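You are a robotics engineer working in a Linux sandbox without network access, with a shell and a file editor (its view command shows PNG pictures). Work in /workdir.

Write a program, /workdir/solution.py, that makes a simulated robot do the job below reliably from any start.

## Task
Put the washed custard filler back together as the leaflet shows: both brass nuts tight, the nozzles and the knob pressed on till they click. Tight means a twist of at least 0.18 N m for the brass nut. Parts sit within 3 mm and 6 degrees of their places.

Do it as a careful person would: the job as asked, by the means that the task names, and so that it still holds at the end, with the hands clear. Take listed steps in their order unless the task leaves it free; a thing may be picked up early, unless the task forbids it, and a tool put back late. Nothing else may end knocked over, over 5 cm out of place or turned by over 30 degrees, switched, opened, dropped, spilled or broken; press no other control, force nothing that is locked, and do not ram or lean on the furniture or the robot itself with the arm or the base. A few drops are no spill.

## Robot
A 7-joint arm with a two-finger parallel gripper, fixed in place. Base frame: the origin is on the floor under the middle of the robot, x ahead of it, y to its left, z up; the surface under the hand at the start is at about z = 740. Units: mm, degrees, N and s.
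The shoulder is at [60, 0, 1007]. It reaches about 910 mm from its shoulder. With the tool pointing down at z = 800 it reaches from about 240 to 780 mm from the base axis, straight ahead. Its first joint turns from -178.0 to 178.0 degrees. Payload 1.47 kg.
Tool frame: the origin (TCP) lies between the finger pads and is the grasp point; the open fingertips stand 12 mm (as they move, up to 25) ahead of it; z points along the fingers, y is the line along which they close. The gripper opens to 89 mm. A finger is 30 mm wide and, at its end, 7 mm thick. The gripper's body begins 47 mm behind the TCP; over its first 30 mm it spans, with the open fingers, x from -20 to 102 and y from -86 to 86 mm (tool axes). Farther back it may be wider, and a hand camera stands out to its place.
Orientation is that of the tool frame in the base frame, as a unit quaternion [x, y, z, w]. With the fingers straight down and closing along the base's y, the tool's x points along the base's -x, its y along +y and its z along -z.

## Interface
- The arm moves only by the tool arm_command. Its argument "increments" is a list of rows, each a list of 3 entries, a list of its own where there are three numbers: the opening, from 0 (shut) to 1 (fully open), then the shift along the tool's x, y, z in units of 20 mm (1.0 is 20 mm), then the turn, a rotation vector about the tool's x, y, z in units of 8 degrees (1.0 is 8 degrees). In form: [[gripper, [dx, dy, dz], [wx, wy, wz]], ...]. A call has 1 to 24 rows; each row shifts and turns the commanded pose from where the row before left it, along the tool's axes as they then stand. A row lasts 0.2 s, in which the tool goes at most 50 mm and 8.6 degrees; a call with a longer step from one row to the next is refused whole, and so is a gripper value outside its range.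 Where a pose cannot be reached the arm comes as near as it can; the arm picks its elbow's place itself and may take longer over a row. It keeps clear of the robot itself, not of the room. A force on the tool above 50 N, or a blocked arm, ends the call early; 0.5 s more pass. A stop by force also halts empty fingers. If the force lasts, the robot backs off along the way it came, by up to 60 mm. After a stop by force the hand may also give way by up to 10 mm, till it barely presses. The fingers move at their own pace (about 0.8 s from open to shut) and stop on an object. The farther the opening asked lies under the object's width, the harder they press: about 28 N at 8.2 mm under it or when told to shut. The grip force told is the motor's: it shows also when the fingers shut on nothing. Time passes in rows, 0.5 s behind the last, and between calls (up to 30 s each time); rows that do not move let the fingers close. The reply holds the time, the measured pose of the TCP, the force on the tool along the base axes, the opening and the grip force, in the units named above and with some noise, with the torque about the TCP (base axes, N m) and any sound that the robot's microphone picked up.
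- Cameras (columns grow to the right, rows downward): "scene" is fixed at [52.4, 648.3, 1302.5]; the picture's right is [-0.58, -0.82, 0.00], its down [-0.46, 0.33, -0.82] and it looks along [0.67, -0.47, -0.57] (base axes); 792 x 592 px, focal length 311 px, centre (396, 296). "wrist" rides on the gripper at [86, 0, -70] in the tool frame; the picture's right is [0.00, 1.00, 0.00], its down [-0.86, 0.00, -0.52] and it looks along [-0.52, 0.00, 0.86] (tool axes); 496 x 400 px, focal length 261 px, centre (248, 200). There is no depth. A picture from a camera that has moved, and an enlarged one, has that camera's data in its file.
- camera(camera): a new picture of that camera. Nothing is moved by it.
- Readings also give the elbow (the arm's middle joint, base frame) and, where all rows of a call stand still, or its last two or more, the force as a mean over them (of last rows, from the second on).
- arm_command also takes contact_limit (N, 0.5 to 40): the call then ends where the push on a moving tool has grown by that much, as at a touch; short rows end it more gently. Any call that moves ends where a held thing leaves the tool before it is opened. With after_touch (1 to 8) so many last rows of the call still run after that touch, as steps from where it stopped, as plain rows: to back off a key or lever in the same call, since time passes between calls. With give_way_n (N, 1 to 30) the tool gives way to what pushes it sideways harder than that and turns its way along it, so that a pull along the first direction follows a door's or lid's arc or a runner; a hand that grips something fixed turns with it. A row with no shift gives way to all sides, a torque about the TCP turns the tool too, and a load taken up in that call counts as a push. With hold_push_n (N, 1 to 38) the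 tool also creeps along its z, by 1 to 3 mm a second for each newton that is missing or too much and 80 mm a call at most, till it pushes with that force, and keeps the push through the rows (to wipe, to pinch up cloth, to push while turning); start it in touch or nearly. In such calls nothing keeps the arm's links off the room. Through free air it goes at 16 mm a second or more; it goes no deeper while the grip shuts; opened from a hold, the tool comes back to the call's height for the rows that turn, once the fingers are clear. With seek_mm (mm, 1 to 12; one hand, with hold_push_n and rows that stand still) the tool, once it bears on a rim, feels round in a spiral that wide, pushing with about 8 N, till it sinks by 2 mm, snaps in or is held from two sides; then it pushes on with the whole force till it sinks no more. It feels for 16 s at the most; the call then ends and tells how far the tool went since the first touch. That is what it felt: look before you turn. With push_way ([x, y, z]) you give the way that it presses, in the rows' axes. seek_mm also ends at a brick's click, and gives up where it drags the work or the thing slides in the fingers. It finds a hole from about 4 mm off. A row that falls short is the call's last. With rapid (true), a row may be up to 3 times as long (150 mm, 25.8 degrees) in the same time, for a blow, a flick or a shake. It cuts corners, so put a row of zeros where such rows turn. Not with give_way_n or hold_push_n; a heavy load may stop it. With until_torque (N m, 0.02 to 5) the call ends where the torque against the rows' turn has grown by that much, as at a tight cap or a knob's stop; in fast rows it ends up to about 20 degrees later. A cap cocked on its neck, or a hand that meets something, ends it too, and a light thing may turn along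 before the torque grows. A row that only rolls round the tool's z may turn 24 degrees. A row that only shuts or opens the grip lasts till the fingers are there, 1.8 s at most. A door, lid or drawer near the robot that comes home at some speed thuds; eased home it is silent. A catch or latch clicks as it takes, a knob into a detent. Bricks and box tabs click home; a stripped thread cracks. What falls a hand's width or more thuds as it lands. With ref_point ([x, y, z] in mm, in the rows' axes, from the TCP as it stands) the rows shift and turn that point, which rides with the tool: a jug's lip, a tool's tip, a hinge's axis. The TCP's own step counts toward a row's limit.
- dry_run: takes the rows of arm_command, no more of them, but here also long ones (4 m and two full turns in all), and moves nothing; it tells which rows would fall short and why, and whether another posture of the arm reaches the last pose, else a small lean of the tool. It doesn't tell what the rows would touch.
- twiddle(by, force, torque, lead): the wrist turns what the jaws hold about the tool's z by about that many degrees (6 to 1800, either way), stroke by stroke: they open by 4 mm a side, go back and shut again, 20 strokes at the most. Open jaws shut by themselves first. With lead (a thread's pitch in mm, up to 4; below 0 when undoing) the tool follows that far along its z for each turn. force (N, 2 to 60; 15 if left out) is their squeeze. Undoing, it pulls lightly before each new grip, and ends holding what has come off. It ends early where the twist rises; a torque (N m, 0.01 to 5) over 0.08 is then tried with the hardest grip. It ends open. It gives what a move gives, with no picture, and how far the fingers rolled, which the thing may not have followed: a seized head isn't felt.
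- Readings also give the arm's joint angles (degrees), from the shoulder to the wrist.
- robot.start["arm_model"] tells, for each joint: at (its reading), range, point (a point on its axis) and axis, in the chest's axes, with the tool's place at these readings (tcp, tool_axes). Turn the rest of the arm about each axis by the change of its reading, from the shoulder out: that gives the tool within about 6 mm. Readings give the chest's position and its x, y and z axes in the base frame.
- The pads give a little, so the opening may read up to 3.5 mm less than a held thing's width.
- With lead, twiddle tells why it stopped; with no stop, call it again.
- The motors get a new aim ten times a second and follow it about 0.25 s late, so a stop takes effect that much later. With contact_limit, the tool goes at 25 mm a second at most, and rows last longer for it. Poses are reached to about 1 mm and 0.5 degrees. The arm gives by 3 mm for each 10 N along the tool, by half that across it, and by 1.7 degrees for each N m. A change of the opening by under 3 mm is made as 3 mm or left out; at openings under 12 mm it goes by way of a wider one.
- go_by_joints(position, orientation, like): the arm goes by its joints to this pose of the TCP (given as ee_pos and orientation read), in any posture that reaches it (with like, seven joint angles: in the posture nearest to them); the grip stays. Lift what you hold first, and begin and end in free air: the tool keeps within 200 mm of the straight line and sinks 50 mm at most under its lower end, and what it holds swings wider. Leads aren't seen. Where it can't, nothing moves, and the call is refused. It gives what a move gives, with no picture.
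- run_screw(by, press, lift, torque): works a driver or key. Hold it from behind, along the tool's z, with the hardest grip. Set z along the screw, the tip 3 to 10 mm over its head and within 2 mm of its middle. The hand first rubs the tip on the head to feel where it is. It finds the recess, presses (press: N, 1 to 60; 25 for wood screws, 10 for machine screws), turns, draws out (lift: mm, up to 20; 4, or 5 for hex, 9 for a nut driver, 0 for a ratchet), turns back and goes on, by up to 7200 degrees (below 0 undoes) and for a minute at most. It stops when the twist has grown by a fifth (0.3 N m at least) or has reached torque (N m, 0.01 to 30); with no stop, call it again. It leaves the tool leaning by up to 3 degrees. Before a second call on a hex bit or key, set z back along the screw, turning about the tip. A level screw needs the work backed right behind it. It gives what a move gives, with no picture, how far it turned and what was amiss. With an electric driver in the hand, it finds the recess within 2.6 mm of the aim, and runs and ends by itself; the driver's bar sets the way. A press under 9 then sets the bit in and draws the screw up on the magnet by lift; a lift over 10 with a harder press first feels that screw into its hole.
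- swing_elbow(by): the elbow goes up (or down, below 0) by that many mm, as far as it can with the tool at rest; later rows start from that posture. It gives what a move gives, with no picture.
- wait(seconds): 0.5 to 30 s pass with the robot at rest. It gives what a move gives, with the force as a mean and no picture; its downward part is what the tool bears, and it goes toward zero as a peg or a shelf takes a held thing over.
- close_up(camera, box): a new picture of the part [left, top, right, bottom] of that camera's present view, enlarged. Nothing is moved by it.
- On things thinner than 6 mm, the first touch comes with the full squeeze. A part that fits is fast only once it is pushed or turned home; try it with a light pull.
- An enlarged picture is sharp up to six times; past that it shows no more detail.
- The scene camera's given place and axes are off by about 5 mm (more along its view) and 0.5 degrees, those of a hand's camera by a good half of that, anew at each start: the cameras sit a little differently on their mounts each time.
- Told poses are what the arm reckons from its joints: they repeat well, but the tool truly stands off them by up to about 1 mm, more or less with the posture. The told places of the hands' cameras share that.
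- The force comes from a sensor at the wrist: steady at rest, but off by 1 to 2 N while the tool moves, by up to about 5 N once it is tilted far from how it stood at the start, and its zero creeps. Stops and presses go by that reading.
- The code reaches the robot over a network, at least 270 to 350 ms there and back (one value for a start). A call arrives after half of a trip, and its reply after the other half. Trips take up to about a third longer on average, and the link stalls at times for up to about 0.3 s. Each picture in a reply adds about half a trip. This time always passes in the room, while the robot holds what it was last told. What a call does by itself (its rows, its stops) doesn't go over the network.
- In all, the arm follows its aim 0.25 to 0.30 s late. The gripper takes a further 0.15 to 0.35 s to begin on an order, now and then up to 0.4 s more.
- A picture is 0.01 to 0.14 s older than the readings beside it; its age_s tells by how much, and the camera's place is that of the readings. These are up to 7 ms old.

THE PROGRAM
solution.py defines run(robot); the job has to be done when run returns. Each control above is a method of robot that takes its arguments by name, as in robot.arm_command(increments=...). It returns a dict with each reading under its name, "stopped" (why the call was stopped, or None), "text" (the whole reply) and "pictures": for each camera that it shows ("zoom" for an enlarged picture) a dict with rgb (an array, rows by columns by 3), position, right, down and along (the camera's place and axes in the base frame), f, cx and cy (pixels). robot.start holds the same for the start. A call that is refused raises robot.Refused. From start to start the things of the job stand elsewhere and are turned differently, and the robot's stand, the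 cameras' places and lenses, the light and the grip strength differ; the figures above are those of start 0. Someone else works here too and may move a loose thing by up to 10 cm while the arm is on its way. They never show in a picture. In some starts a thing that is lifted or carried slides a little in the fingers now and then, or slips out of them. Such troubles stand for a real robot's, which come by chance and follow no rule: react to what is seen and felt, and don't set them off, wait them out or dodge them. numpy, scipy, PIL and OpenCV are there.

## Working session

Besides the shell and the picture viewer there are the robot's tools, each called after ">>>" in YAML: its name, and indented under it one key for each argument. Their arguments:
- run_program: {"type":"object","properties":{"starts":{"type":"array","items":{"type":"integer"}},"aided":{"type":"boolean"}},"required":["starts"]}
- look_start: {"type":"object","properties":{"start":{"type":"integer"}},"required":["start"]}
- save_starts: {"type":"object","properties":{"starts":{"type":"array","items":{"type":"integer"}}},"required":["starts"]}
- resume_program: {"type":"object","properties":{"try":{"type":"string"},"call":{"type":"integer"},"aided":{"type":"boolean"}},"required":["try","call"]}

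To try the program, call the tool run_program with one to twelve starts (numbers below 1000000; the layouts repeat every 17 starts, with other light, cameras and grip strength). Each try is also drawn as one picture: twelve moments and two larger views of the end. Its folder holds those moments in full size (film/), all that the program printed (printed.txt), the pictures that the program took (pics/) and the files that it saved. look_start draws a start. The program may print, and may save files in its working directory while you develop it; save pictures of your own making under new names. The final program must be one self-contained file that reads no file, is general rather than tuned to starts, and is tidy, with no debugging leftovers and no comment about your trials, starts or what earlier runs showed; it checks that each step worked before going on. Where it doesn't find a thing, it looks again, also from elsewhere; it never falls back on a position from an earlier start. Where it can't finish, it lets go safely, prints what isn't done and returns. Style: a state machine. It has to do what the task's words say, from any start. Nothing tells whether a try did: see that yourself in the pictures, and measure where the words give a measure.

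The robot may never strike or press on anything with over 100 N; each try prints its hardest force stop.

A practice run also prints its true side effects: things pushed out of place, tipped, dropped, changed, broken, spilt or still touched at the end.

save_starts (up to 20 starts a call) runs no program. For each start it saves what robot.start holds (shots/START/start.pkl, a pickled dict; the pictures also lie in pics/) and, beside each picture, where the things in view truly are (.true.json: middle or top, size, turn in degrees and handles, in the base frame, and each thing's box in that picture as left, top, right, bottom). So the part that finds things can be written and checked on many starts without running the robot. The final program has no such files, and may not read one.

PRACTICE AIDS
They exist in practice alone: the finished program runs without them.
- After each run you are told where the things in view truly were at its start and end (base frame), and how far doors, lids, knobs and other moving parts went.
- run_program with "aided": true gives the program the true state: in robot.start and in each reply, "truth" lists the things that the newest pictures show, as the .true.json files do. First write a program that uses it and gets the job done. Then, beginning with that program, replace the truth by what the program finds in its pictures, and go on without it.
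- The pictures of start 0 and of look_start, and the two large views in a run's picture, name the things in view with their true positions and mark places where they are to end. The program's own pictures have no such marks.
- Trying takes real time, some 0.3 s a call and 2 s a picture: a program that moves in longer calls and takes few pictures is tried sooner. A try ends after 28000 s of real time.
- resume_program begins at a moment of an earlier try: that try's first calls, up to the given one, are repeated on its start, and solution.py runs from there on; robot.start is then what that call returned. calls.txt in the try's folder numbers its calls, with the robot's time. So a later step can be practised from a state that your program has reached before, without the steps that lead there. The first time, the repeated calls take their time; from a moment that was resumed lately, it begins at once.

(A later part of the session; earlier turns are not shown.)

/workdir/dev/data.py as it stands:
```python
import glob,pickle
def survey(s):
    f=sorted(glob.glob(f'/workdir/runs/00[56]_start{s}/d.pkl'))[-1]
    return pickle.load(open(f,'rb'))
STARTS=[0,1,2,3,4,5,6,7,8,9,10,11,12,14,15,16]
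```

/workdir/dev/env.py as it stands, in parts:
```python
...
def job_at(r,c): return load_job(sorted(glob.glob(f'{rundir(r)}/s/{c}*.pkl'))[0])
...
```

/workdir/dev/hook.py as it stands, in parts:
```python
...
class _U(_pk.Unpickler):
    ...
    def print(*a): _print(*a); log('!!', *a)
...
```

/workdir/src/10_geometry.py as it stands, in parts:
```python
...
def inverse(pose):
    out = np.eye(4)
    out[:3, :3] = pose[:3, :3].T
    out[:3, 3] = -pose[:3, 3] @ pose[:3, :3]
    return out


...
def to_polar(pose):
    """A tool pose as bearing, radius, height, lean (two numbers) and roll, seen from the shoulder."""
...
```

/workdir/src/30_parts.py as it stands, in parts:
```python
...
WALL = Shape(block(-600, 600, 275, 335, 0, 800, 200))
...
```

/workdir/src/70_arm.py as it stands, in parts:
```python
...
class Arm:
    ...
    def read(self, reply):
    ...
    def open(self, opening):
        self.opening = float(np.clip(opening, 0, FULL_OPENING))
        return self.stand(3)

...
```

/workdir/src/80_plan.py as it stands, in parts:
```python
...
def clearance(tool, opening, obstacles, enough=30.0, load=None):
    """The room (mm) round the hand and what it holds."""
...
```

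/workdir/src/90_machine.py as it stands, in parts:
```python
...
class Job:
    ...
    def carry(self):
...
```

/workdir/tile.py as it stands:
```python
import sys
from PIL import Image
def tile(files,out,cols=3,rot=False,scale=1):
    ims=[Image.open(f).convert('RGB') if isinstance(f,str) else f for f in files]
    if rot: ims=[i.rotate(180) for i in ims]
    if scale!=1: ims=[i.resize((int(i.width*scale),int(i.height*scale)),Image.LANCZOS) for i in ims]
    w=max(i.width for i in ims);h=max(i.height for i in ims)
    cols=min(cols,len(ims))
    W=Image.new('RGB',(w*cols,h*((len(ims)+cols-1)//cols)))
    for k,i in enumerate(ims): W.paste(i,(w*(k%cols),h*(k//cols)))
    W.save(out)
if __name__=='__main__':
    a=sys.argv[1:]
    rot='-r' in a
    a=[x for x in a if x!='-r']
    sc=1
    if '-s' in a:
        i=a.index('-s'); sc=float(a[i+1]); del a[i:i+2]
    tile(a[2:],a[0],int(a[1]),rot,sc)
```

```bash
cd /workdir; cat > /tmp/t.py <<'EOF'
exec(open('/workdir/dev/env.py').read())
for c in ('514_','527_','540_','543_'):
    job=job_at('020_start42',c); W=job.world; T=job.arm.pose
    print(c,to_polar(T),'x',T[:3,0],'z',T[:3,2],'joints',job.arm.joints)
    print([(t.kind.name,round(clearance(T,46,[t.body],200))) for t in W.things if clearance(T,46,[t.body],200)<120],clearance(T,46,[W.leaflet],300),clearance(T,46,[(WALL,W.table)],300))
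print(W.table, carry(inverse(W.table),T[:3,3]))
st=pickle.load(open('/workdir/shots/8/start.pkl','rb')); print(st['arm_model'])
EOF
export OMP_NUM_THREADS=1; python3 /tmp/t.py; grep "#51[2-7] \|#52[5-7] \|#54[0-3] " runs/020_start42/log.txt | sed 's/F\[.*J7/J/' | cut -c1-140; ls runs/020_start42/film; python3 show.py 020_start42 484 498 500 513 541 556
```

```text
514_ [ 30.58 754.56 844.7   -4.96 -59.55  85.63] x [-0.44  0.9  -0.01] z [ 0.78  0.38 -0.5 ] joints [ 43.2  51.1 -15.3  98.5   0.8 -27.4 -77. ]
[('filler base', 52), ('pump housing', 49), ('pump gasket', 47), ('wear plate', 63), ('pump cover', 40), ('drip tray', 113), ('hopper stand', 68), ('lobe rotor', 80), ('lobe rotor', 65), ('brass nut', 34), ('filling nozzle', 103), ('filling nozzle', 76), ('brass nut', 95), ('hopper', 2)] 83.96329269257006 85.20925164581851
527_ [ 31.22 752.51 837.3   -4.57 -57.01  85.59] x [-0.45  0.89 -0.  ] z [ 0.75  0.38 -0.54] joints [ 43.2  50.6 -15.1  98.4  -1.8 -24.7 -75.1]
[('filler base', 53), ('pump housing', 47), ('pump gasket', 47), ('wear plate', 62), ('pump cover', 42), ('drip tray', 108), ('hopper stand', 63), ('lobe rotor', 81), ('lobe rotor', 66), ('brass nut', 34), ('filling nozzle', 100), ('filling nozzle', 75), ('brass nut', 93), ('hopper', 7)] 76.6218894264573 84.6009593969687
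540_ [ 31.38 758.64 822.2   -3.43 -45.19  85.55] x [-0.45  0.89  0.  ] z [ 0.63  0.32 -0.7 ] joints [ 37.1  49.   -7.7  92.3  -5.3  -6.2 -77. ]
[('filler base', 85), ('pump housing', 69), ('pump gasket', 69), ('wear plate', 82), ('pump cover', 63), ('drip tray', 96), ('hopper stand', 65), ('lobe rotor', 108), ('lobe rotor', 90), ('brass nut', 61), ('filling nozzle', 85), ('hopper', 8)] 79.23223667264398 76.46606902563732
543_ [ 31.22 775.08 803.4   -3.26 -45.06  85.7 ] x [-0.45  0.89  0.  ] z [ 0.63  0.32 -0.7 ] joints [ 36.1  54.2  -6.9  86.1  -5.4  -5.1 -77. ]
[('filler base', 84), ('pump housing', 64), ('pump gasket', 62), ('wear plate', 81), ('pump cover', 57), ('drip tray', 119), ('hopper stand', 60), ('lobe rotor', 108), ('lobe rotor', 89), ('brass nut', 59), ('filling nozzle', 88), ('hopper', 6)] 83.58149151119105 60.972200086797386
[[  0.71   0.71   0.   459.64]
 [ -0.71   0.71  -0.   418.65]
 [ -0.     0.     1.   739.75]
 [  0.     0.     0.     1.  ]] [198.04 174.11  63.65]
{'at': [92.67, -6.29, 1.08, 113.91, 0.19, 72.4, -86.29], 'range': [[-175.0, 175.0], [-116.0, 118.0], [-175.0, 175.0], [-3.0, 181.0], [-175.0, 175.0], [-95.0, 178.0], [-175.0, 175.0]], 'point': [[60.0, 0.0, 0.0], [60.0, 0.0, 0.0], [61.5, -32.0, 291.2], [58.1, 20.0, 297.0], [35.2, 369.2, 267.2], [35.2, 369.2, 267.2], [30.3, 445.0, 170.1]], 'axis': [[0.0, 0.0, 1.0], [-0.9989, -0.0467, 0.0], [0.0051, -0.1094, 0.994], [-0.9979, -0.0654, -0.0021], [-0.0617, 0.9511, -0.3027], [-0.9979, -0.0644, 0.001], [-0.001, -0.0004, -1.0]], 'slides': [False, False, False, False, False, False, False], 'tcp': [30.1, 444.9, 20.3], 'tool_axes': [[-1.0, 0.0003, 0.001], [0.0003, 1.0, -0.0004], [-0.001, -0.0004, -1.0]]}
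   #512 t876.5 arm_command[17]  p[701.9, 391.9, 870.6] J 43,46,-14,100,0,-22,-78,248,159,1175 :: 
   #514 t878.7 arm_command[3]  p[709.6, 383.9, 844.7] J 43,51,-15,98,1,-27,-77,259,168,1152 :: the wrist leant on something, up to 36 N | st
   #515 t879.8 arm_command[1]  p[709.4, 384.1, 844.8] J 43,51,-15,98,1,-27,-77,259,168,1152 :: the wrist leant on something, up to 4 N | sto
   #516 t881.3 arm_command[3]  p[709.4, 384.2, 844.8] J 43,51,-15,98,1,-27,-77,259,168,1152 :: the wrist leant on something, up to 5 N | sto
   #517 t883.1 arm_command[4]  p[689.0, 375.0, 911.8] J 46,39,-17,107,0,-24,-78,227,148,1204 :: the wrist leant on something, up to 7 N | st
   #525 t902.7 arm_command[15]  p[703.8, 392.5, 872.3] J 42,44,-13,98,-4,-14,-76,248,151,1182 :: stops so far: 1
   #527 t904.8 arm_command[3]  p[703.5, 390.1, 837.3] J 43,51,-15,98,-2,-25,-75,258,167,1154 :: the wrist leant on something, up to 18 N | s
   #540 t932.2 arm_command[3]  p[707.7, 395.0, 822.2] J 37,49,-8,92,-5,-6,-77,268,148,1160 :: stops so far: 2
   #542 t935.2 arm_command[7] {'contact_limit': 5} p[722.9, 401.9, 803.1] J 36,54,-7,86,-6,-5,-77,280,153,1136 :: stops so far: 2
   #543 t937.4 arm_command[3]  p[722.8, 401.8, 803.4] J 36,54,-7,86,-5,-5,-77,280,153,1136 :: stops so far: 2
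00_0s.png
01_35s.png
02_61s.png
03_123s.png
04_171s.png
05_245s.png
06_320s.png
07_453s.png
08_632s.png
09_843s.png
10_935s.png
11_1045s.png
```

View /tmp/a.png

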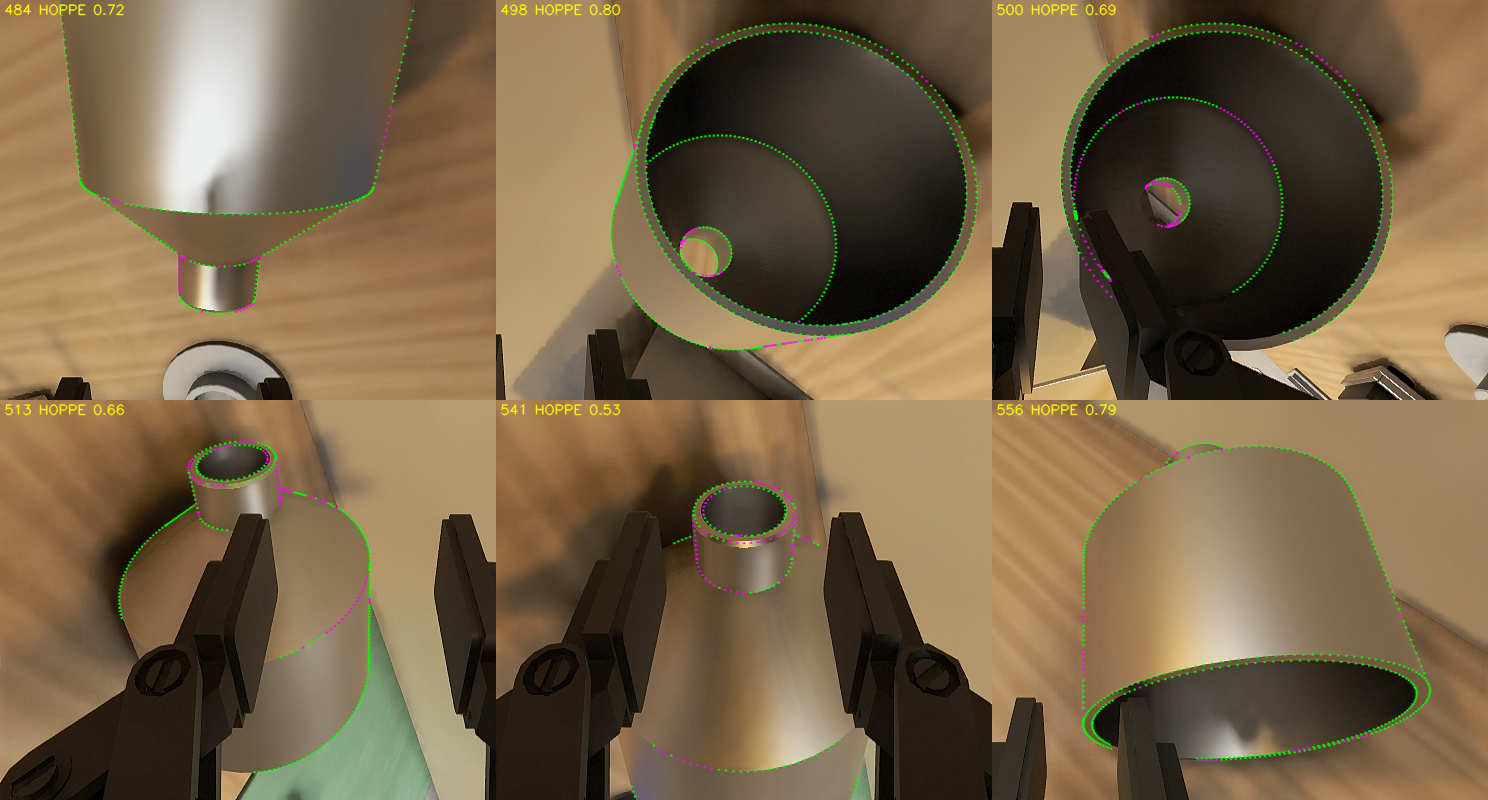

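```bash
cd /workdir && wc -l src/*.py && cat src/10_geometry.py src/20_solids.py src/30_parts.py
```

```text
   93 src/10_geometry.py
  179 src/20_solids.py
  245 src/30_parts.py
  200 src/40_fit.py
  232 src/50_search.py
  172 src/60_world.py
  113 src/70_arm.py
  195 src/80_plan.py
  443 src/90_machine.py
 1872 total
import copy
import functools

import cv2
import numpy as np
from scipy.spatial import cKDTree
from scipy.spatial.transform import Rotation

TABLE = 740.0
SHOULDER = np.array([60.0, 0.0, 1007.0])
EYE = np.array([86.0, 0.0, -70.0])
FULL_OPENING = 88.9
LONGEST_STRETCH = 636.0
UP = np.array([0.0, 0.0, 1.0])


# ---------------------------------------------------------------- poses (4 x 4, mm and degrees)

def shift(x=0.0, y=0.0, z=0.0):
    pose = np.eye(4)
    pose[:3, 3] = x, y, z
    return pose


def turn(x=0.0, y=0.0, z=0.0):
    pose = np.eye(4)
    pose[:3, :3] = cv2.Rodrigues(np.radians([x, y, z]))[0]
    return pose


def inverse(pose):
    out = np.eye(4)
    out[:3, :3] = pose[:3, :3].T
    out[:3, 3] = -pose[:3, 3] @ pose[:3, :3]
    return out


def carry(pose, points):
    return np.asarray(points, float) @ pose[:3, :3].T + pose[:3, 3]


def rotvec(pose):
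    return Rotation.from_matrix(pose[:3, :3]).as_rotvec(degrees=True)


def length(v):
    return np.linalg.norm(v, axis=-1)


def unit(v):
    v = np.asarray(v, float)
    return v / (length(v)[..., None] + 1e-12)


def wrap(angle, period=360.0):
    return (angle + period / 2) % period - period / 2


def heading(v):
    return float(np.degrees(np.arctan2(v[1], v[0])))


def angle_between(a, b):
    return float(np.degrees(np.arccos(np.clip(unit(a) @ unit(b), -1, 1))))


def swing(a, b):
    """The shortest turn that takes direction a to direction b."""
    return turn(*unit(np.cross(a, b)) * angle_between(a, b))


def about(point, rotation):
    return shift(*point) @ rotation @ shift(*-np.asarray(point, float))


def blend(a, b, share):
    return shift(*share * (b - a)[:3, 3]) @ a @ turn(*share * rotvec(inverse(a) @ b))


def to_polar(pose):
    """A tool pose as bearing, radius, height, lean (two numbers) and roll, seen from the shoulder."""
    offset = pose[:3, 3] - SHOULDER
    local = turn(z=-heading(offset)) @ pose
    lean = swing(-UP, local[:3, 2])
    roll = heading((inverse(lean) @ local)[:3, 0])
    return np.array([heading(offset), length(offset[:2]), pose[2, 3], *rotvec(lean)[:2], roll])


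def from_polar(polar):
    bearing, radius, height, lean_x, lean_y, roll = polar
    return (shift(*SHOULDER[:2]) @ turn(z=bearing) @ shift(radius, 0, height)
            @ turn(lean_x, lean_y) @ turn(z=roll) @ turn(x=180))


# ---------------------------------------------------------------- solid models

def arc(radius, x=0.0, y=0.0, start=0.0, end=360.0, steps=48):
    angles = np.radians(np.linspace(start, end, steps, endpoint=abs(end - start) < 360))
    return np.stack([x + radius * np.cos(angles), y + radius * np.sin(angles)], axis=1)


def rectangle(x0, x1, y0, y1, corner=0.0, steps=7):
    corners = np.array([(x1, y1), (x0, y1), (x0, y0), (x1, y0)], float)
    if not corner:
        return corners
    centres = corners - corner * np.array([(1, 1), (-1, 1), (-1, -1), (1, -1)])
    return np.vstack([arc(corner, *c, 90 * i, 90 * i + 90, steps) for i, c in enumerate(centres)])


def side_normals(loop):
    sides = np.roll(loop, -1, axis=0) - loop
    return unit(np.stack([sides[:, 1], -sides[:, 0]], axis=1))


def walk(loop, spacing):
    """Evenly spaced points round a closed outline, with the outward normals."""
    sides = np.roll(loop, -1, axis=0) - loop
    ends = np.cumsum(length(sides))
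    at = fractions(ends[-1], spacing, 12) * ends[-1]
    side = np.searchsorted(ends, at)
    return loop[side] + sides[side] + unit(sides[side]) * (at - ends[side])[:, None], side_normals(loop)[side]


def fractions(span, spacing, least=1):
    count = max(least, int(round(span / spacing)))
    return (np.arange(count) + 0.5) / count


def with_z(xy, z):
    xy = np.atleast_2d(xy)
    return np.column_stack([xy, np.broadcast_to(z, len(xy))])


def edge_rows(points, tangents, normals_a, normals_b):
    return np.stack(np.broadcast_arrays(points, tangents, normals_a, normals_b), axis=1)


class Section:
    """Signed distance to a flat figure whose outline runs anticlockwise and whose holes run clockwise."""
    CELL, BORDER = 0.25, 20.0

    def __init__(self, loops):
        self.origin = loops[0].min(axis=0) - self.BORDER
        self.cells = np.ceil((np.ptp(loops[0], axis=0) + 2 * self.BORDER) / self.CELL).astype(int)
        inside = np.zeros(self.cells[::-1], np.uint8)
        cv2.fillPoly(inside, [np.round((p - self.origin) / self.CELL).astype(np.int32) for p in loops], 1)
        outward, inward = (cv2.distanceTransform(m, cv2.DIST_L2, 5) for m in (1 - inside, inside))
        self.field = (outward - inward + inside) * self.CELL

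    def distance(self, xy):
        cell = (xy - self.origin) / self.CELL
        within = np.clip(cell, 0, self.cells - 1)
        index = (within + 0.5).astype(int)
        return self.field[index[..., 1], index[..., 0]] + length(cell - within) * self.CELL


class Prism:
    """A flat figure drawn out along z. An edge row holds a point, the tangent and both face normals."""

    def __init__(self, outline, z0, z1, holes=(), spacing=2.0):
        loops = [np.asarray(outline, float)] + [hole[::-1] for hole in holes]
        self.section = Section(loops)
        self.low, self.high = np.append(loops[0].min(axis=0), z0), np.append(loops[0].max(axis=0), z1)
        rows = []
        for loop in loops:
            points, normals = walk(loop, spacing)
            normals = with_z(normals, 0)
            rows += [edge_rows(with_z(points, z), np.cross(UP, normals), normals, cap)
                     for z, cap in ((z0, -UP), (z1, UP))]
            faces = with_z(side_normals(loop), 0)
            rows += [edge_rows(with_z(loop, z0 + (z1 - z0) * f), UP, faces, np.roll(faces, 1, axis=0))
                     for f in fractions(z1 - z0, spacing)]
        self.edges = np.concatenate(rows)

    def distance(self, points):
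        height = np.maximum(self.low[2] - points[..., 2], points[..., 2] - self.high[2])
        return np.maximum(self.section.distance(points[..., :2]), height)


class Turned:
    """A (radius, z) profile swept round a vertical axis, or round a rectangular core of half sizes `core`."""

    def __init__(self, profile, centre=(0, 0), core=(0, 0), spacing=2.0):
        profile = np.asarray(profile, float)
        self.centre, self.core = np.array(centre, float), np.array(core, float)
        self.section = Section([np.where(profile[:, :1] > 0, profile, profile - (5, 0))])
        self.low = np.append(self.centre - self.core - profile[:, 0].max(), profile[:, 1].min())
        self.high = np.append(self.centre + self.core + profile[:, 0].max(), profile[:, 1].max())
        slopes = side_normals(profile)
        spokes, before, after = (arc(1, start=a, end=a + 360, steps=72) for a in (2.5, 0, 5))
        rows = []
        for i, (radius, z) in enumerate(profile):
            step = profile[(i + 1) % len(profile)] - profile[i]
            if radius > 0:
                (x0, y0), (x1, y1) = self.centre - self.core - radius, self.centre + self.core + radius
                points, out = walk(rectangle(x0, x1, y0, y1, radius, 25), spacing)
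                faces = [with_z(out * s[0], s[1]) for s in (slopes[i - 1], slopes[i])]
                rows.append(edge_rows(with_z(points, z), np.cross(UP, with_z(out, 0)), *faces))
            if radius > 0 and abs(step[1]) > 0.9:
                for f in fractions(length(step), spacing):
                    r, h = profile[i] + f * step
                    points = with_z(self.centre + np.sign(spokes) * self.core + spokes * r, h)
                    faces = [with_z(out * slopes[i, 0], slopes[i, 1]) for out in (before, after)]
                    rows.append(edge_rows(points, unit(with_z(spokes * step[0], step[1])), *faces))
        self.edges = np.concatenate(rows)

    def distance(self, points):
        radius = length(np.maximum(np.abs(points[..., :2] - self.centre) - self.core, 0))
        return self.section.distance(np.stack([radius, points[..., 2]], axis=-1))


class Moved:
    """A solid set at another pose."""

    def __init__(self, solid, pose):
        self.solid, self.back = solid, inverse(pose)
        self.edges = solid.edges @ pose[:3, :3].T
        self.edges[:, 0] += pose[:3, 3]
        corners = carry(pose, box_corners(solid))
        self.low, self.high = corners.min(axis=0), corners.max(axis=0)

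    def distance(self, points):
        return self.solid.distance(carry(self.back, points))


def box_corners(body):
    return np.stack(np.meshgrid(*zip(body.low, body.high)), axis=-1).reshape(-1, 3)


class Shape:
    """A rigid body made of solids."""

    def __init__(self, *solids):
        self.solids = solids
        self.low = np.min([s.low for s in solids], axis=0)
        self.high = np.max([s.high for s in solids], axis=0)
        self.middle = (self.low + self.high) / 2
        edges = np.concatenate([s.edges for s in solids])
        self.edges = edges[self.distance(edges[:, 0]) > -0.4]
        self.sharp = np.sum(self.edges[:, 2] * self.edges[:, 3], axis=1) < 0.85
        points = self.edges[:, 0]
        self.radius = length(points - self.middle).max()
        self.skin = points[np.unique(np.round(points / 5), axis=0, return_index=True)[1]]

    def distance(self, points):
        return np.min([s.distance(points) for s in self.solids], axis=0)

    def hides(self, points, eye, margin=-0.2):
        """Which of the points this body hides from the eye (all in the body's frame)."""
        hidden = np.zeros(len(points), bool)
        reach = length(eye - points)
        rays = unit(eye - points) + 1e-9
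        for solid in self.solids:
            a, b = (solid.low - margin - points) / rays, (solid.high + margin - points) / rays
            near = np.maximum(np.minimum(a, b).max(axis=1), 0.8)
            far = np.minimum(np.maximum(a, b).min(axis=1), reach)
            test = np.flatnonzero((near < far) & ~hidden)
            if len(test):
                span = (far - near)[test, None]
                along = near[test, None] + span * fractions(min(span.max(), 90), 1.5, 3)
                samples = points[test, None] + along[..., None] * rays[test, None]
                hidden[test] = solid.distance(samples).min(axis=1) < margin
        return hidden

    def contours(self, eye):
        """The edge rows seen from the eye, and which of them are silhouettes."""
        facing = np.einsum("nk,nfk->nf", eye - self.edges[:, 0], self.edges[:, 2:]) > 0
        silhouette = facing[:, 0] != facing[:, 1]
        index = np.flatnonzero(silhouette | (self.sharp & facing[:, 0]))
        index = index[~self.hides(self.edges[index, 0], eye)]
        return self.edges[index], silhouette[index]


# ---------------------------------------------------------------- the hand

def fingertip(opening):
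    """How far the fingertips stand ahead of the TCP; the linkage swings them forward as it shuts."""
    return np.sqrt(55.0 ** 2 - (opening / 2 - 8.94) ** 2) - 29.74


def rod(radius, z0, z1, chamfer=0.0):
    top = [(radius, z1 - chamfer), (radius - chamfer, z1)] if chamfer else [(radius, z1)]
    return [(0, z0), (radius, z0), *top, (0, z1)]


def pebble(radius, z0, z1, fillet):
    return np.vstack([[(0, z0)], arc(fillet, radius - fillet, z0 + fillet, -90, 0, 5),
                      arc(fillet, radius - fillet, z1 - fillet, 0, 90, 5), [(0, z1)]])


def block(x0, x1, y0, y1, z0, z1, spacing=8.0):
    return Prism(rectangle(x0, x1, y0, y1), z0, z1, spacing=spacing)


def side_view(outline, half_width):
    """A prism from an outline in the y-z plane."""
    return Moved(Prism(outline, -half_width, half_width, spacing=8), turn(z=90) @ turn(x=90))


FINGER = Shape(block(-15, 15, 0, 7, -22, 0, 4), block(-16, 16, 0, 13, -45, -18, 5),
               side_view([(0, -45), (5, -53), (24, -68), (33, -61), (18, -40)], 17))
KNUCKLE = Shape(side_view([(-6, -6), (44, 4), (51, 13), (41, 45), (30, 45)], 9))
PALM = Shape(block(-20, 20, -46, 46, -80, -47), block(-29, 29, -52, 52, -115, -80),
             block(-38, 38, -48, 48, -150, -115), block(-60, -30, -20, 20, -150, -92),
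             block(72, 114, -17, 17, -100, -62), block(38, 72, -10, 10, -140, -95),
             Turned(rod(48, -220, -150), spacing=12), Turned(rod(55, -300, -220), spacing=12))


def fingers(tool, opening):
    return [(FINGER, tool @ turn(z=side) @ shift(0, opening / 2, fingertip(opening))) for side in (0, 180)]


def knuckles(tool, opening):
    angle = 40.2 - np.degrees(np.arcsin((opening / 2 - 8.94) / 55))
    return [(KNUCKLE, tool @ turn(z=side) @ shift(0, 35, -91) @ turn(x=angle)) for side in (0, 180)]


class Grip:
    """A way to hold a part: `tool` is the tool's pose in the part's frame, `hold` the part's in the tool's once shut.

    The pads pinch at the origin of `frame`, closing along its y, and reach `depth` mm past it along its z.
    The hand may `lean` in the pads' plane, or `cant` out of it if the part rolls round to meet them.
    Unless it `carries`, the grip only serves to shift a part on the table."""

    def __init__(self, frame, width, depth, lean=0.0, cant=0.0, cost=0.0, gape=14.0, carries=True):
        past = (depth - 15 * abs(np.sin(np.radians(lean)))) / np.cos(np.radians(lean))
        offset = turn(y=lean) @ shift(z=past - fingertip(width))
        self.tool, self.hold = frame @ turn(x=cant) @ offset, inverse(frame @ offset)
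        self.frame, self.carries, self.lift, self.least_room = frame, carries, 40.0 if carries else 6.0, 0.8
        self.width, self.opening, self.cost = width, width + gape, cost + abs(lean) / 20 + abs(cant) / 4

    def shut(self, hold):
        """This grip with the part at a given pose in the fingers."""
        grip = copy.copy(self)
        grip.tool, grip.hold, grip.least_room = inverse(hold), hold, -1.0
        return grip


def grips(height, width, depth, yaws, leans=(0,), radius=0.0, **options):
    """Grips from above, at `radius` from the part's axis, with the camera on either side."""
    return [Grip(turn(z=yaw) @ shift(0, radius, height) @ turn(z=side) @ turn(x=180), width, depth, lean, **options)
            for yaw in yaws for side in ((0, 180) if radius else (0,)) for lean in leans]


def side_grips(height, width, depth, spins, leans=(0,), rolls=(0, 180), **options):
    """Grips on a part that lies on its side; at a roll of 90 the pads close along its axis."""
    return [Grip(turn(z=spin) @ shift(z=height) @ turn(y=90) @ turn(z=roll), width, depth, lean, **options)
            for spin in spins for roll in rolls for lean in leans]


def edge_grips(radius, thickness, yaws, slides=(0,)):
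    """Makeshift grips across the thickness of a flat part whose edge stands up."""
    return [Grip(turn(z=yaw) @ shift(radius, slide, thickness / 2) @ turn(y=-90) @ turn(z=roll), thickness, 6, cant=cant,
                 cost=4 + abs(slide) / 20, gape=10 + abs(cant) / 2.5, carries=False)
            for yaw in yaws for slide in slides for roll in (90, 270) for cant in (0, 20, -20, 35, -35)]


def slant_grips(width, thickness):
    """Makeshift grips across the width of a plate that has one long edge on the table."""
    return [Grip(turn(z=yaw) @ shift(slide, 0, thickness / 2) @ turn(x=180 + slant), width * cos + thickness * abs(sin),
                 (width * abs(sin) + thickness * cos) / 2 - short, cost=3 + short + abs(slide) / 20, gape=10, carries=False)
            for slant in range(-40, 41, 2) for cos, sin in [turn(z=slant)[:2, 0]]
            for yaw in (0, 180) for slide in (0, -30, 30) for short in (1, thickness / 2)]


# ---------------------------------------------------------------- the things on the table

class Kind:
    """A sort of thing: its shape and colour, the poses in which it can lie, and how it may be held.

    It looks the same after every `period` degrees about its z (0: it is round), and upside down if it is `two_sided`."""

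    def __init__(self, name, shape, colour, period, holds=(), makeshifts=(), rests=(np.eye(4),), count=1,
                 two_sided=False):
        self.name, self.shape, self.colour, self.period = name, shape, colour, period
        self.grips, self.makeshifts, self.count, self.two_sided = list(holds), list(makeshifts), count, two_sided
        self.rests = [grounded(shape, rest) for rest in rests]
        self.spins = [turn(z=angle) for angle in np.arange(0, 360, period or 15)]
        self.ups = np.array([(rest @ spin)[2, :3] for rest in rests for spin in self.spins])

    def yaws(self, pose, step):
        """The turns about the vertical that make the thing look different from how it lies."""
        return np.arange(0, (self.period or 1) if abs(pose[2, 2]) > 0.99 else 360, step)

    def face_up(self, pose):
        return pose @ about(self.shape.middle, turn(y=180)) if self.two_sided and pose[2, 2] < 0 else pose

    def levelled(self, pose):
        """The way of lying on the table that is nearest to a pose, at the origin."""
        return grounded(self.shape, pose @ swing(self.ups[np.argmax(self.ups @ pose[2, :3])], pose[2, :3]))

    def pinches(self):
        """Makeshift grips for a part that has tumbled: from all round each line of closing, also with the pads' corners."""
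        lines = {grip.frame.tobytes(): grip for grip in self.grips}.values()
        slides = (0, -0.5 * self.shape.radius, 0.5 * self.shape.radius) if self.period >= 180 else (0,)
        return [Grip(line.frame @ shift(slide) @ turn(y=pitch) @ shift(aside), line.width, depth, gape=10, carries=False,
                     cost=6 - depth / 2 + abs(slide) / 20 + abs(aside) / 9)
                for line in lines for slide in slides for pitch in ALL_ROUND
                for aside, depth in ((0, 7), (0, 2.5), (9, 4.5), (-9, 4.5))] + self.makeshifts


def bottom(shape, pose):
    return float(carry(pose, shape.edges[:, 0])[:, 2].min())


def grounded(shape, pose):
    """The pose shifted so that the body stands on the origin."""
    return shift(*-carry(pose, shape.middle)[:2], -bottom(shape, pose)) @ pose


def pump_plate(thickness, *holes):
    return Prism(rectangle(-73, 73, -29, 29, 8), 0, thickness, [arc(4.6, 58), arc(4.6, -58), *holes])


def pump_chamber(radius):
    waist = np.degrees(np.arccos(17 / radius))
    return np.vstack([arc(radius, 17, 0, waist - 180, 180 - waist, 40)[:-1],
                      arc(radius, -17, 0, waist, 360 - waist, 40)[:-1]])


def lobes():
    return arc(1, steps=120) * (16 + 4.5 * np.cos(4 * np.radians(np.arange(0, 360, 3))))[:, None]


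ALL_ROUND = range(0, 360, 15)
FLATS = range(0, 360, 45)
LEANS = (0, 12, -12, 22, -22, 32, -32, 42, -42)

TABLE_TOP = Kind("table", Shape(Turned(rod(2, 0, 1), core=(498, 273), spacing=8)), "wood", 180)
LEAFLET = Kind("leaflet", Shape(block(-212, 212, -6, 6, 0, 8, 4)), "light", 180)
LEAFLET_BOARD = Shape(side_view([(-12, 0), (190, 0), (190, 280), (150, 280)], 215))
WALL = Shape(block(-600, 600, 275, 335, 0, 800, 200))
SUPPORT = Shape(block(-90, 90, -55, 55, -15, 5))
STAND = Kind("hopper stand", Shape(Turned([(0, 0), (40, 0), (40, 5), (22, 5), (22, 19), (18, 19), (18, 5), (0, 5)])),
             "grey", 0)
BASE = Kind("filler base", Shape(
    Turned(pebble(3, 5, 80, 3), (0, 30), (82, 62), 3), block(-72, 28, 50, 86, 78, 80.1, 1.5),
    Turned(rod(4, 80, 138, 1), (-58, 0)), Turned(rod(4, 80, 138, 1), (58, 0)), Turned(rod(3, 80, 91, 0.6), (55, 68)),
    Prism(arc(6.2, -17, 0, 45, 405, 4), 80, 106), Prism(arc(6.2, 17, 0, steps=4), 80, 106),
    Prism(rectangle(-62, 62, -105, -35), 11, 17, [rectangle(-57, 57, -102, -42)], 4),
    block(-61, 61, -104, -35, 5, 11, 30), block(-40, 40, 0, 60, 0, 5, 30)), "light", 360)

KNOB = Kind("dose knob", Shape(Turned(pebble(15, 0, 18, 1.2), spacing=1)), "red", 0,
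            grips(10, 30, 7, ALL_ROUND, LEANS[:5]), two_sided=True)
TRAY = Kind("drip tray", Shape(Turned(np.vstack([[(0, 0)], arc(2.5, 4.5, 2.5, -90, 0, 5), arc(1, 6, 19, 0, 180, 9),
                                                 arc(2, 3, 4.4, 0, -90, 5), [(0, 2.4)]]), core=(48, 21))), "dark", 180,
            grips(14, 3, 6, (0, 180), LEANS[:3], radius=26.5, gape=17)
            + grips(10, 56, 3, (0, 180), cost=6, gape=10, carries=False), edge_grips(24, 20, (90, 270), (0, -30, 30)))
WEAR_PLATE = Kind("wear plate", Shape(pump_plate(6, arc(7, 17), arc(7, -17))), "light", 180,
                  grips(3, 58, 3.5, (0, 180)) + grips(3, 58, 2, (0, 180), LEANS[:3], cost=1),
                  slant_grips(58, 6) + edge_grips(22, 6, (90, 270), (0, -40, 40)), two_sided=True)
ROTOR = Kind("lobe rotor", Shape(Prism(lobes(), 0, 22, [rectangle(-5, 5, -5, 5)], 1.2)), "light", 90,
             grips(14, 32, 8, (45, 135, 225, 315), LEANS[:5]), count=2, two_sided=True)
HOUSING = Kind("pump housing", Shape(pump_plate(24, pump_chamber(22.2)), *[
    Moved(Turned(rod(5, 0, 13, 1), spacing=1), shift(x, -29, 12) @ turn(x=90)) for x in (-30, 30)]), "blue", 360,
    grips(14, 58, 9, (0, 180), LEANS[:5]), edge_grips(20, 24, (90, 270), (0, -40, 40)), two_sided=True)
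GASKET = Kind("pump gasket", Shape(pump_plate(4, pump_chamber(22.2))), "red", 180,
              grips(2, 58, 4, (0, 180)) + grips(2, 58, 1.2, (0, 180), LEANS[:3], cost=1),
              slant_grips(58, 4) + edge_grips(22, 4, (90, 270), (0, -40, 40)), two_sided=True)
COVER = Kind("pump cover", Shape(pump_plate(8, arc(12)),
                                 Turned([(17, 7), (22, 7), (22, 24), (18.5, 24), (17, 22.5)])), "dark", 180,
             grips(16, 44, 6.5, ALL_ROUND, LEANS[:5]) + grips(4, 58, 3, (0, 180), cost=6, carries=False),
             edge_grips(22, 8, (90, 270), (-42, 42)))
NUT = Kind("brass nut", Shape(Prism(arc(12.9, steps=12), 0, 14, [arc(4.7, steps=12)], 1)), "brass", 30,
           grips(8, 25, 5.5, range(15, 360, 30), LEANS[:5]), count=2, two_sided=True)
NOZZLE = Kind("filling nozzle", Shape(Prism(arc(9.55, 0, 0, 22.5, 382.5, 8), 0, 17.7, [arc(5.4, steps=16)], 1.2),
                                      Turned([(0, 17.7), (8.8, 17.7), (4, 28.5), (2.9, 72), (0, 72)], spacing=1.2)),
              "light", 45,
              side_grips(18, 17.6, 6.5, FLATS, (0, 5, -5, 15, -15))
              + [grip for cant, depth in ((12, 4.5), (-12, 4.5), (18, 2.6), (-18, 2.6))
                 for grip in side_grips(18, 17.6, depth, FLATS, (5, -5), cant=cant, gape=10)]
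              + side_grips(48, 7.5, 5, FLATS, (5, -5), cost=5, gape=10, carries=False)
              + side_grips(36, 72, 1.2, FLATS, rolls=(90, 270), cost=6, gape=10, carries=False),
              rests=[turn(x=96)], count=2)
HOPPER = Kind("hopper", Shape(Turned([(13, 0), (16, 0), (16, 20), (52, 50), (52, 120), (49, 120), (49, 51.5),
                                      (13, 21.5)])), "steel", 0,
              grips(108, 3, 12, ALL_ROUND, LEANS, radius=50, gape=19)
              + side_grips(2, 32, 9, ALL_ROUND, cost=6, carries=False),
              rests=[np.eye(4), turn(x=90)])
FOLLOWER = Kind("follower plate", Shape(Turned([(0, 0), (47.5, 0), (47.5, 5), (4.6, 5), (4.6, 43), (0, 43)]),
                                        Turned(pebble(11, 42, 58, 2))), "blue", 0,
                grips(50, 22, 12, ALL_ROUND, LEANS), edge_grips(41, 5, ALL_ROUND))
LID = Kind("hopper lid", Shape(Turned([(0, 0), (47.5, 0), (47.5, 6), (54, 6), (54, 10), (7, 10), (7, 19), (0, 19)]),
                               Turned(pebble(13, 18, 34, 3))), "dark", 0,
           grips(26, 26, 11, ALL_ROUND, LEANS), edge_grips(44, 10, ALL_ROUND))
PARTS = (HOUSING, GASKET, FOLLOWER, WEAR_PLATE, LID, COVER, TRAY, KNOB, HOPPER, ROTOR, NUT, NOZZLE)


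class Step:
    """A part's seat in the frame of the thing that takes it.

    The part meets that thing `lead_in` mm before it is home; the last `firm` mm have to be pressed or screwed."""

    def __init__(self, kind, host, seat, lead_in, firm=0):
        self.kind, self.host, self.seat, self.lead_in, self.firm = kind, host, seat, lead_in, firm


STEPS = (
    Step(KNOB, BASE, shift(55, 68, 80.5), 10, 1),
    Step(TRAY, BASE, shift(0, -72, 11), 6),
    Step(WEAR_PLATE, BASE, shift(z=80), 58),
    Step(ROTOR, BASE, shift(-17, 0, 86), 20),
    Step(ROTOR, BASE, shift(17, 0, 86) @ turn(z=45), 20),
    Step(HOUSING, BASE, shift(z=86), 52),
    Step(GASKET, BASE, shift(z=110), 28),
    Step(COVER, BASE, shift(z=114), 24),
    Step(NUT, BASE, shift(-58, 0, 122), 16, 7),
    Step(NUT, BASE, shift(58, 0, 122), 16, 7),
    Step(NOZZLE, HOUSING, shift(-30, -29, 12) @ turn(x=90), 13, 5),
    Step(NOZZLE, HOUSING, shift(30, -29, 12) @ turn(x=90), 13, 5),
    Step(HOPPER, COVER, shift(z=8), 16),
    Step(FOLLOWER, HOPPER, shift(z=50.5), 70),
    Step(LID, HOPPER, shift(z=114), 6),
)
```

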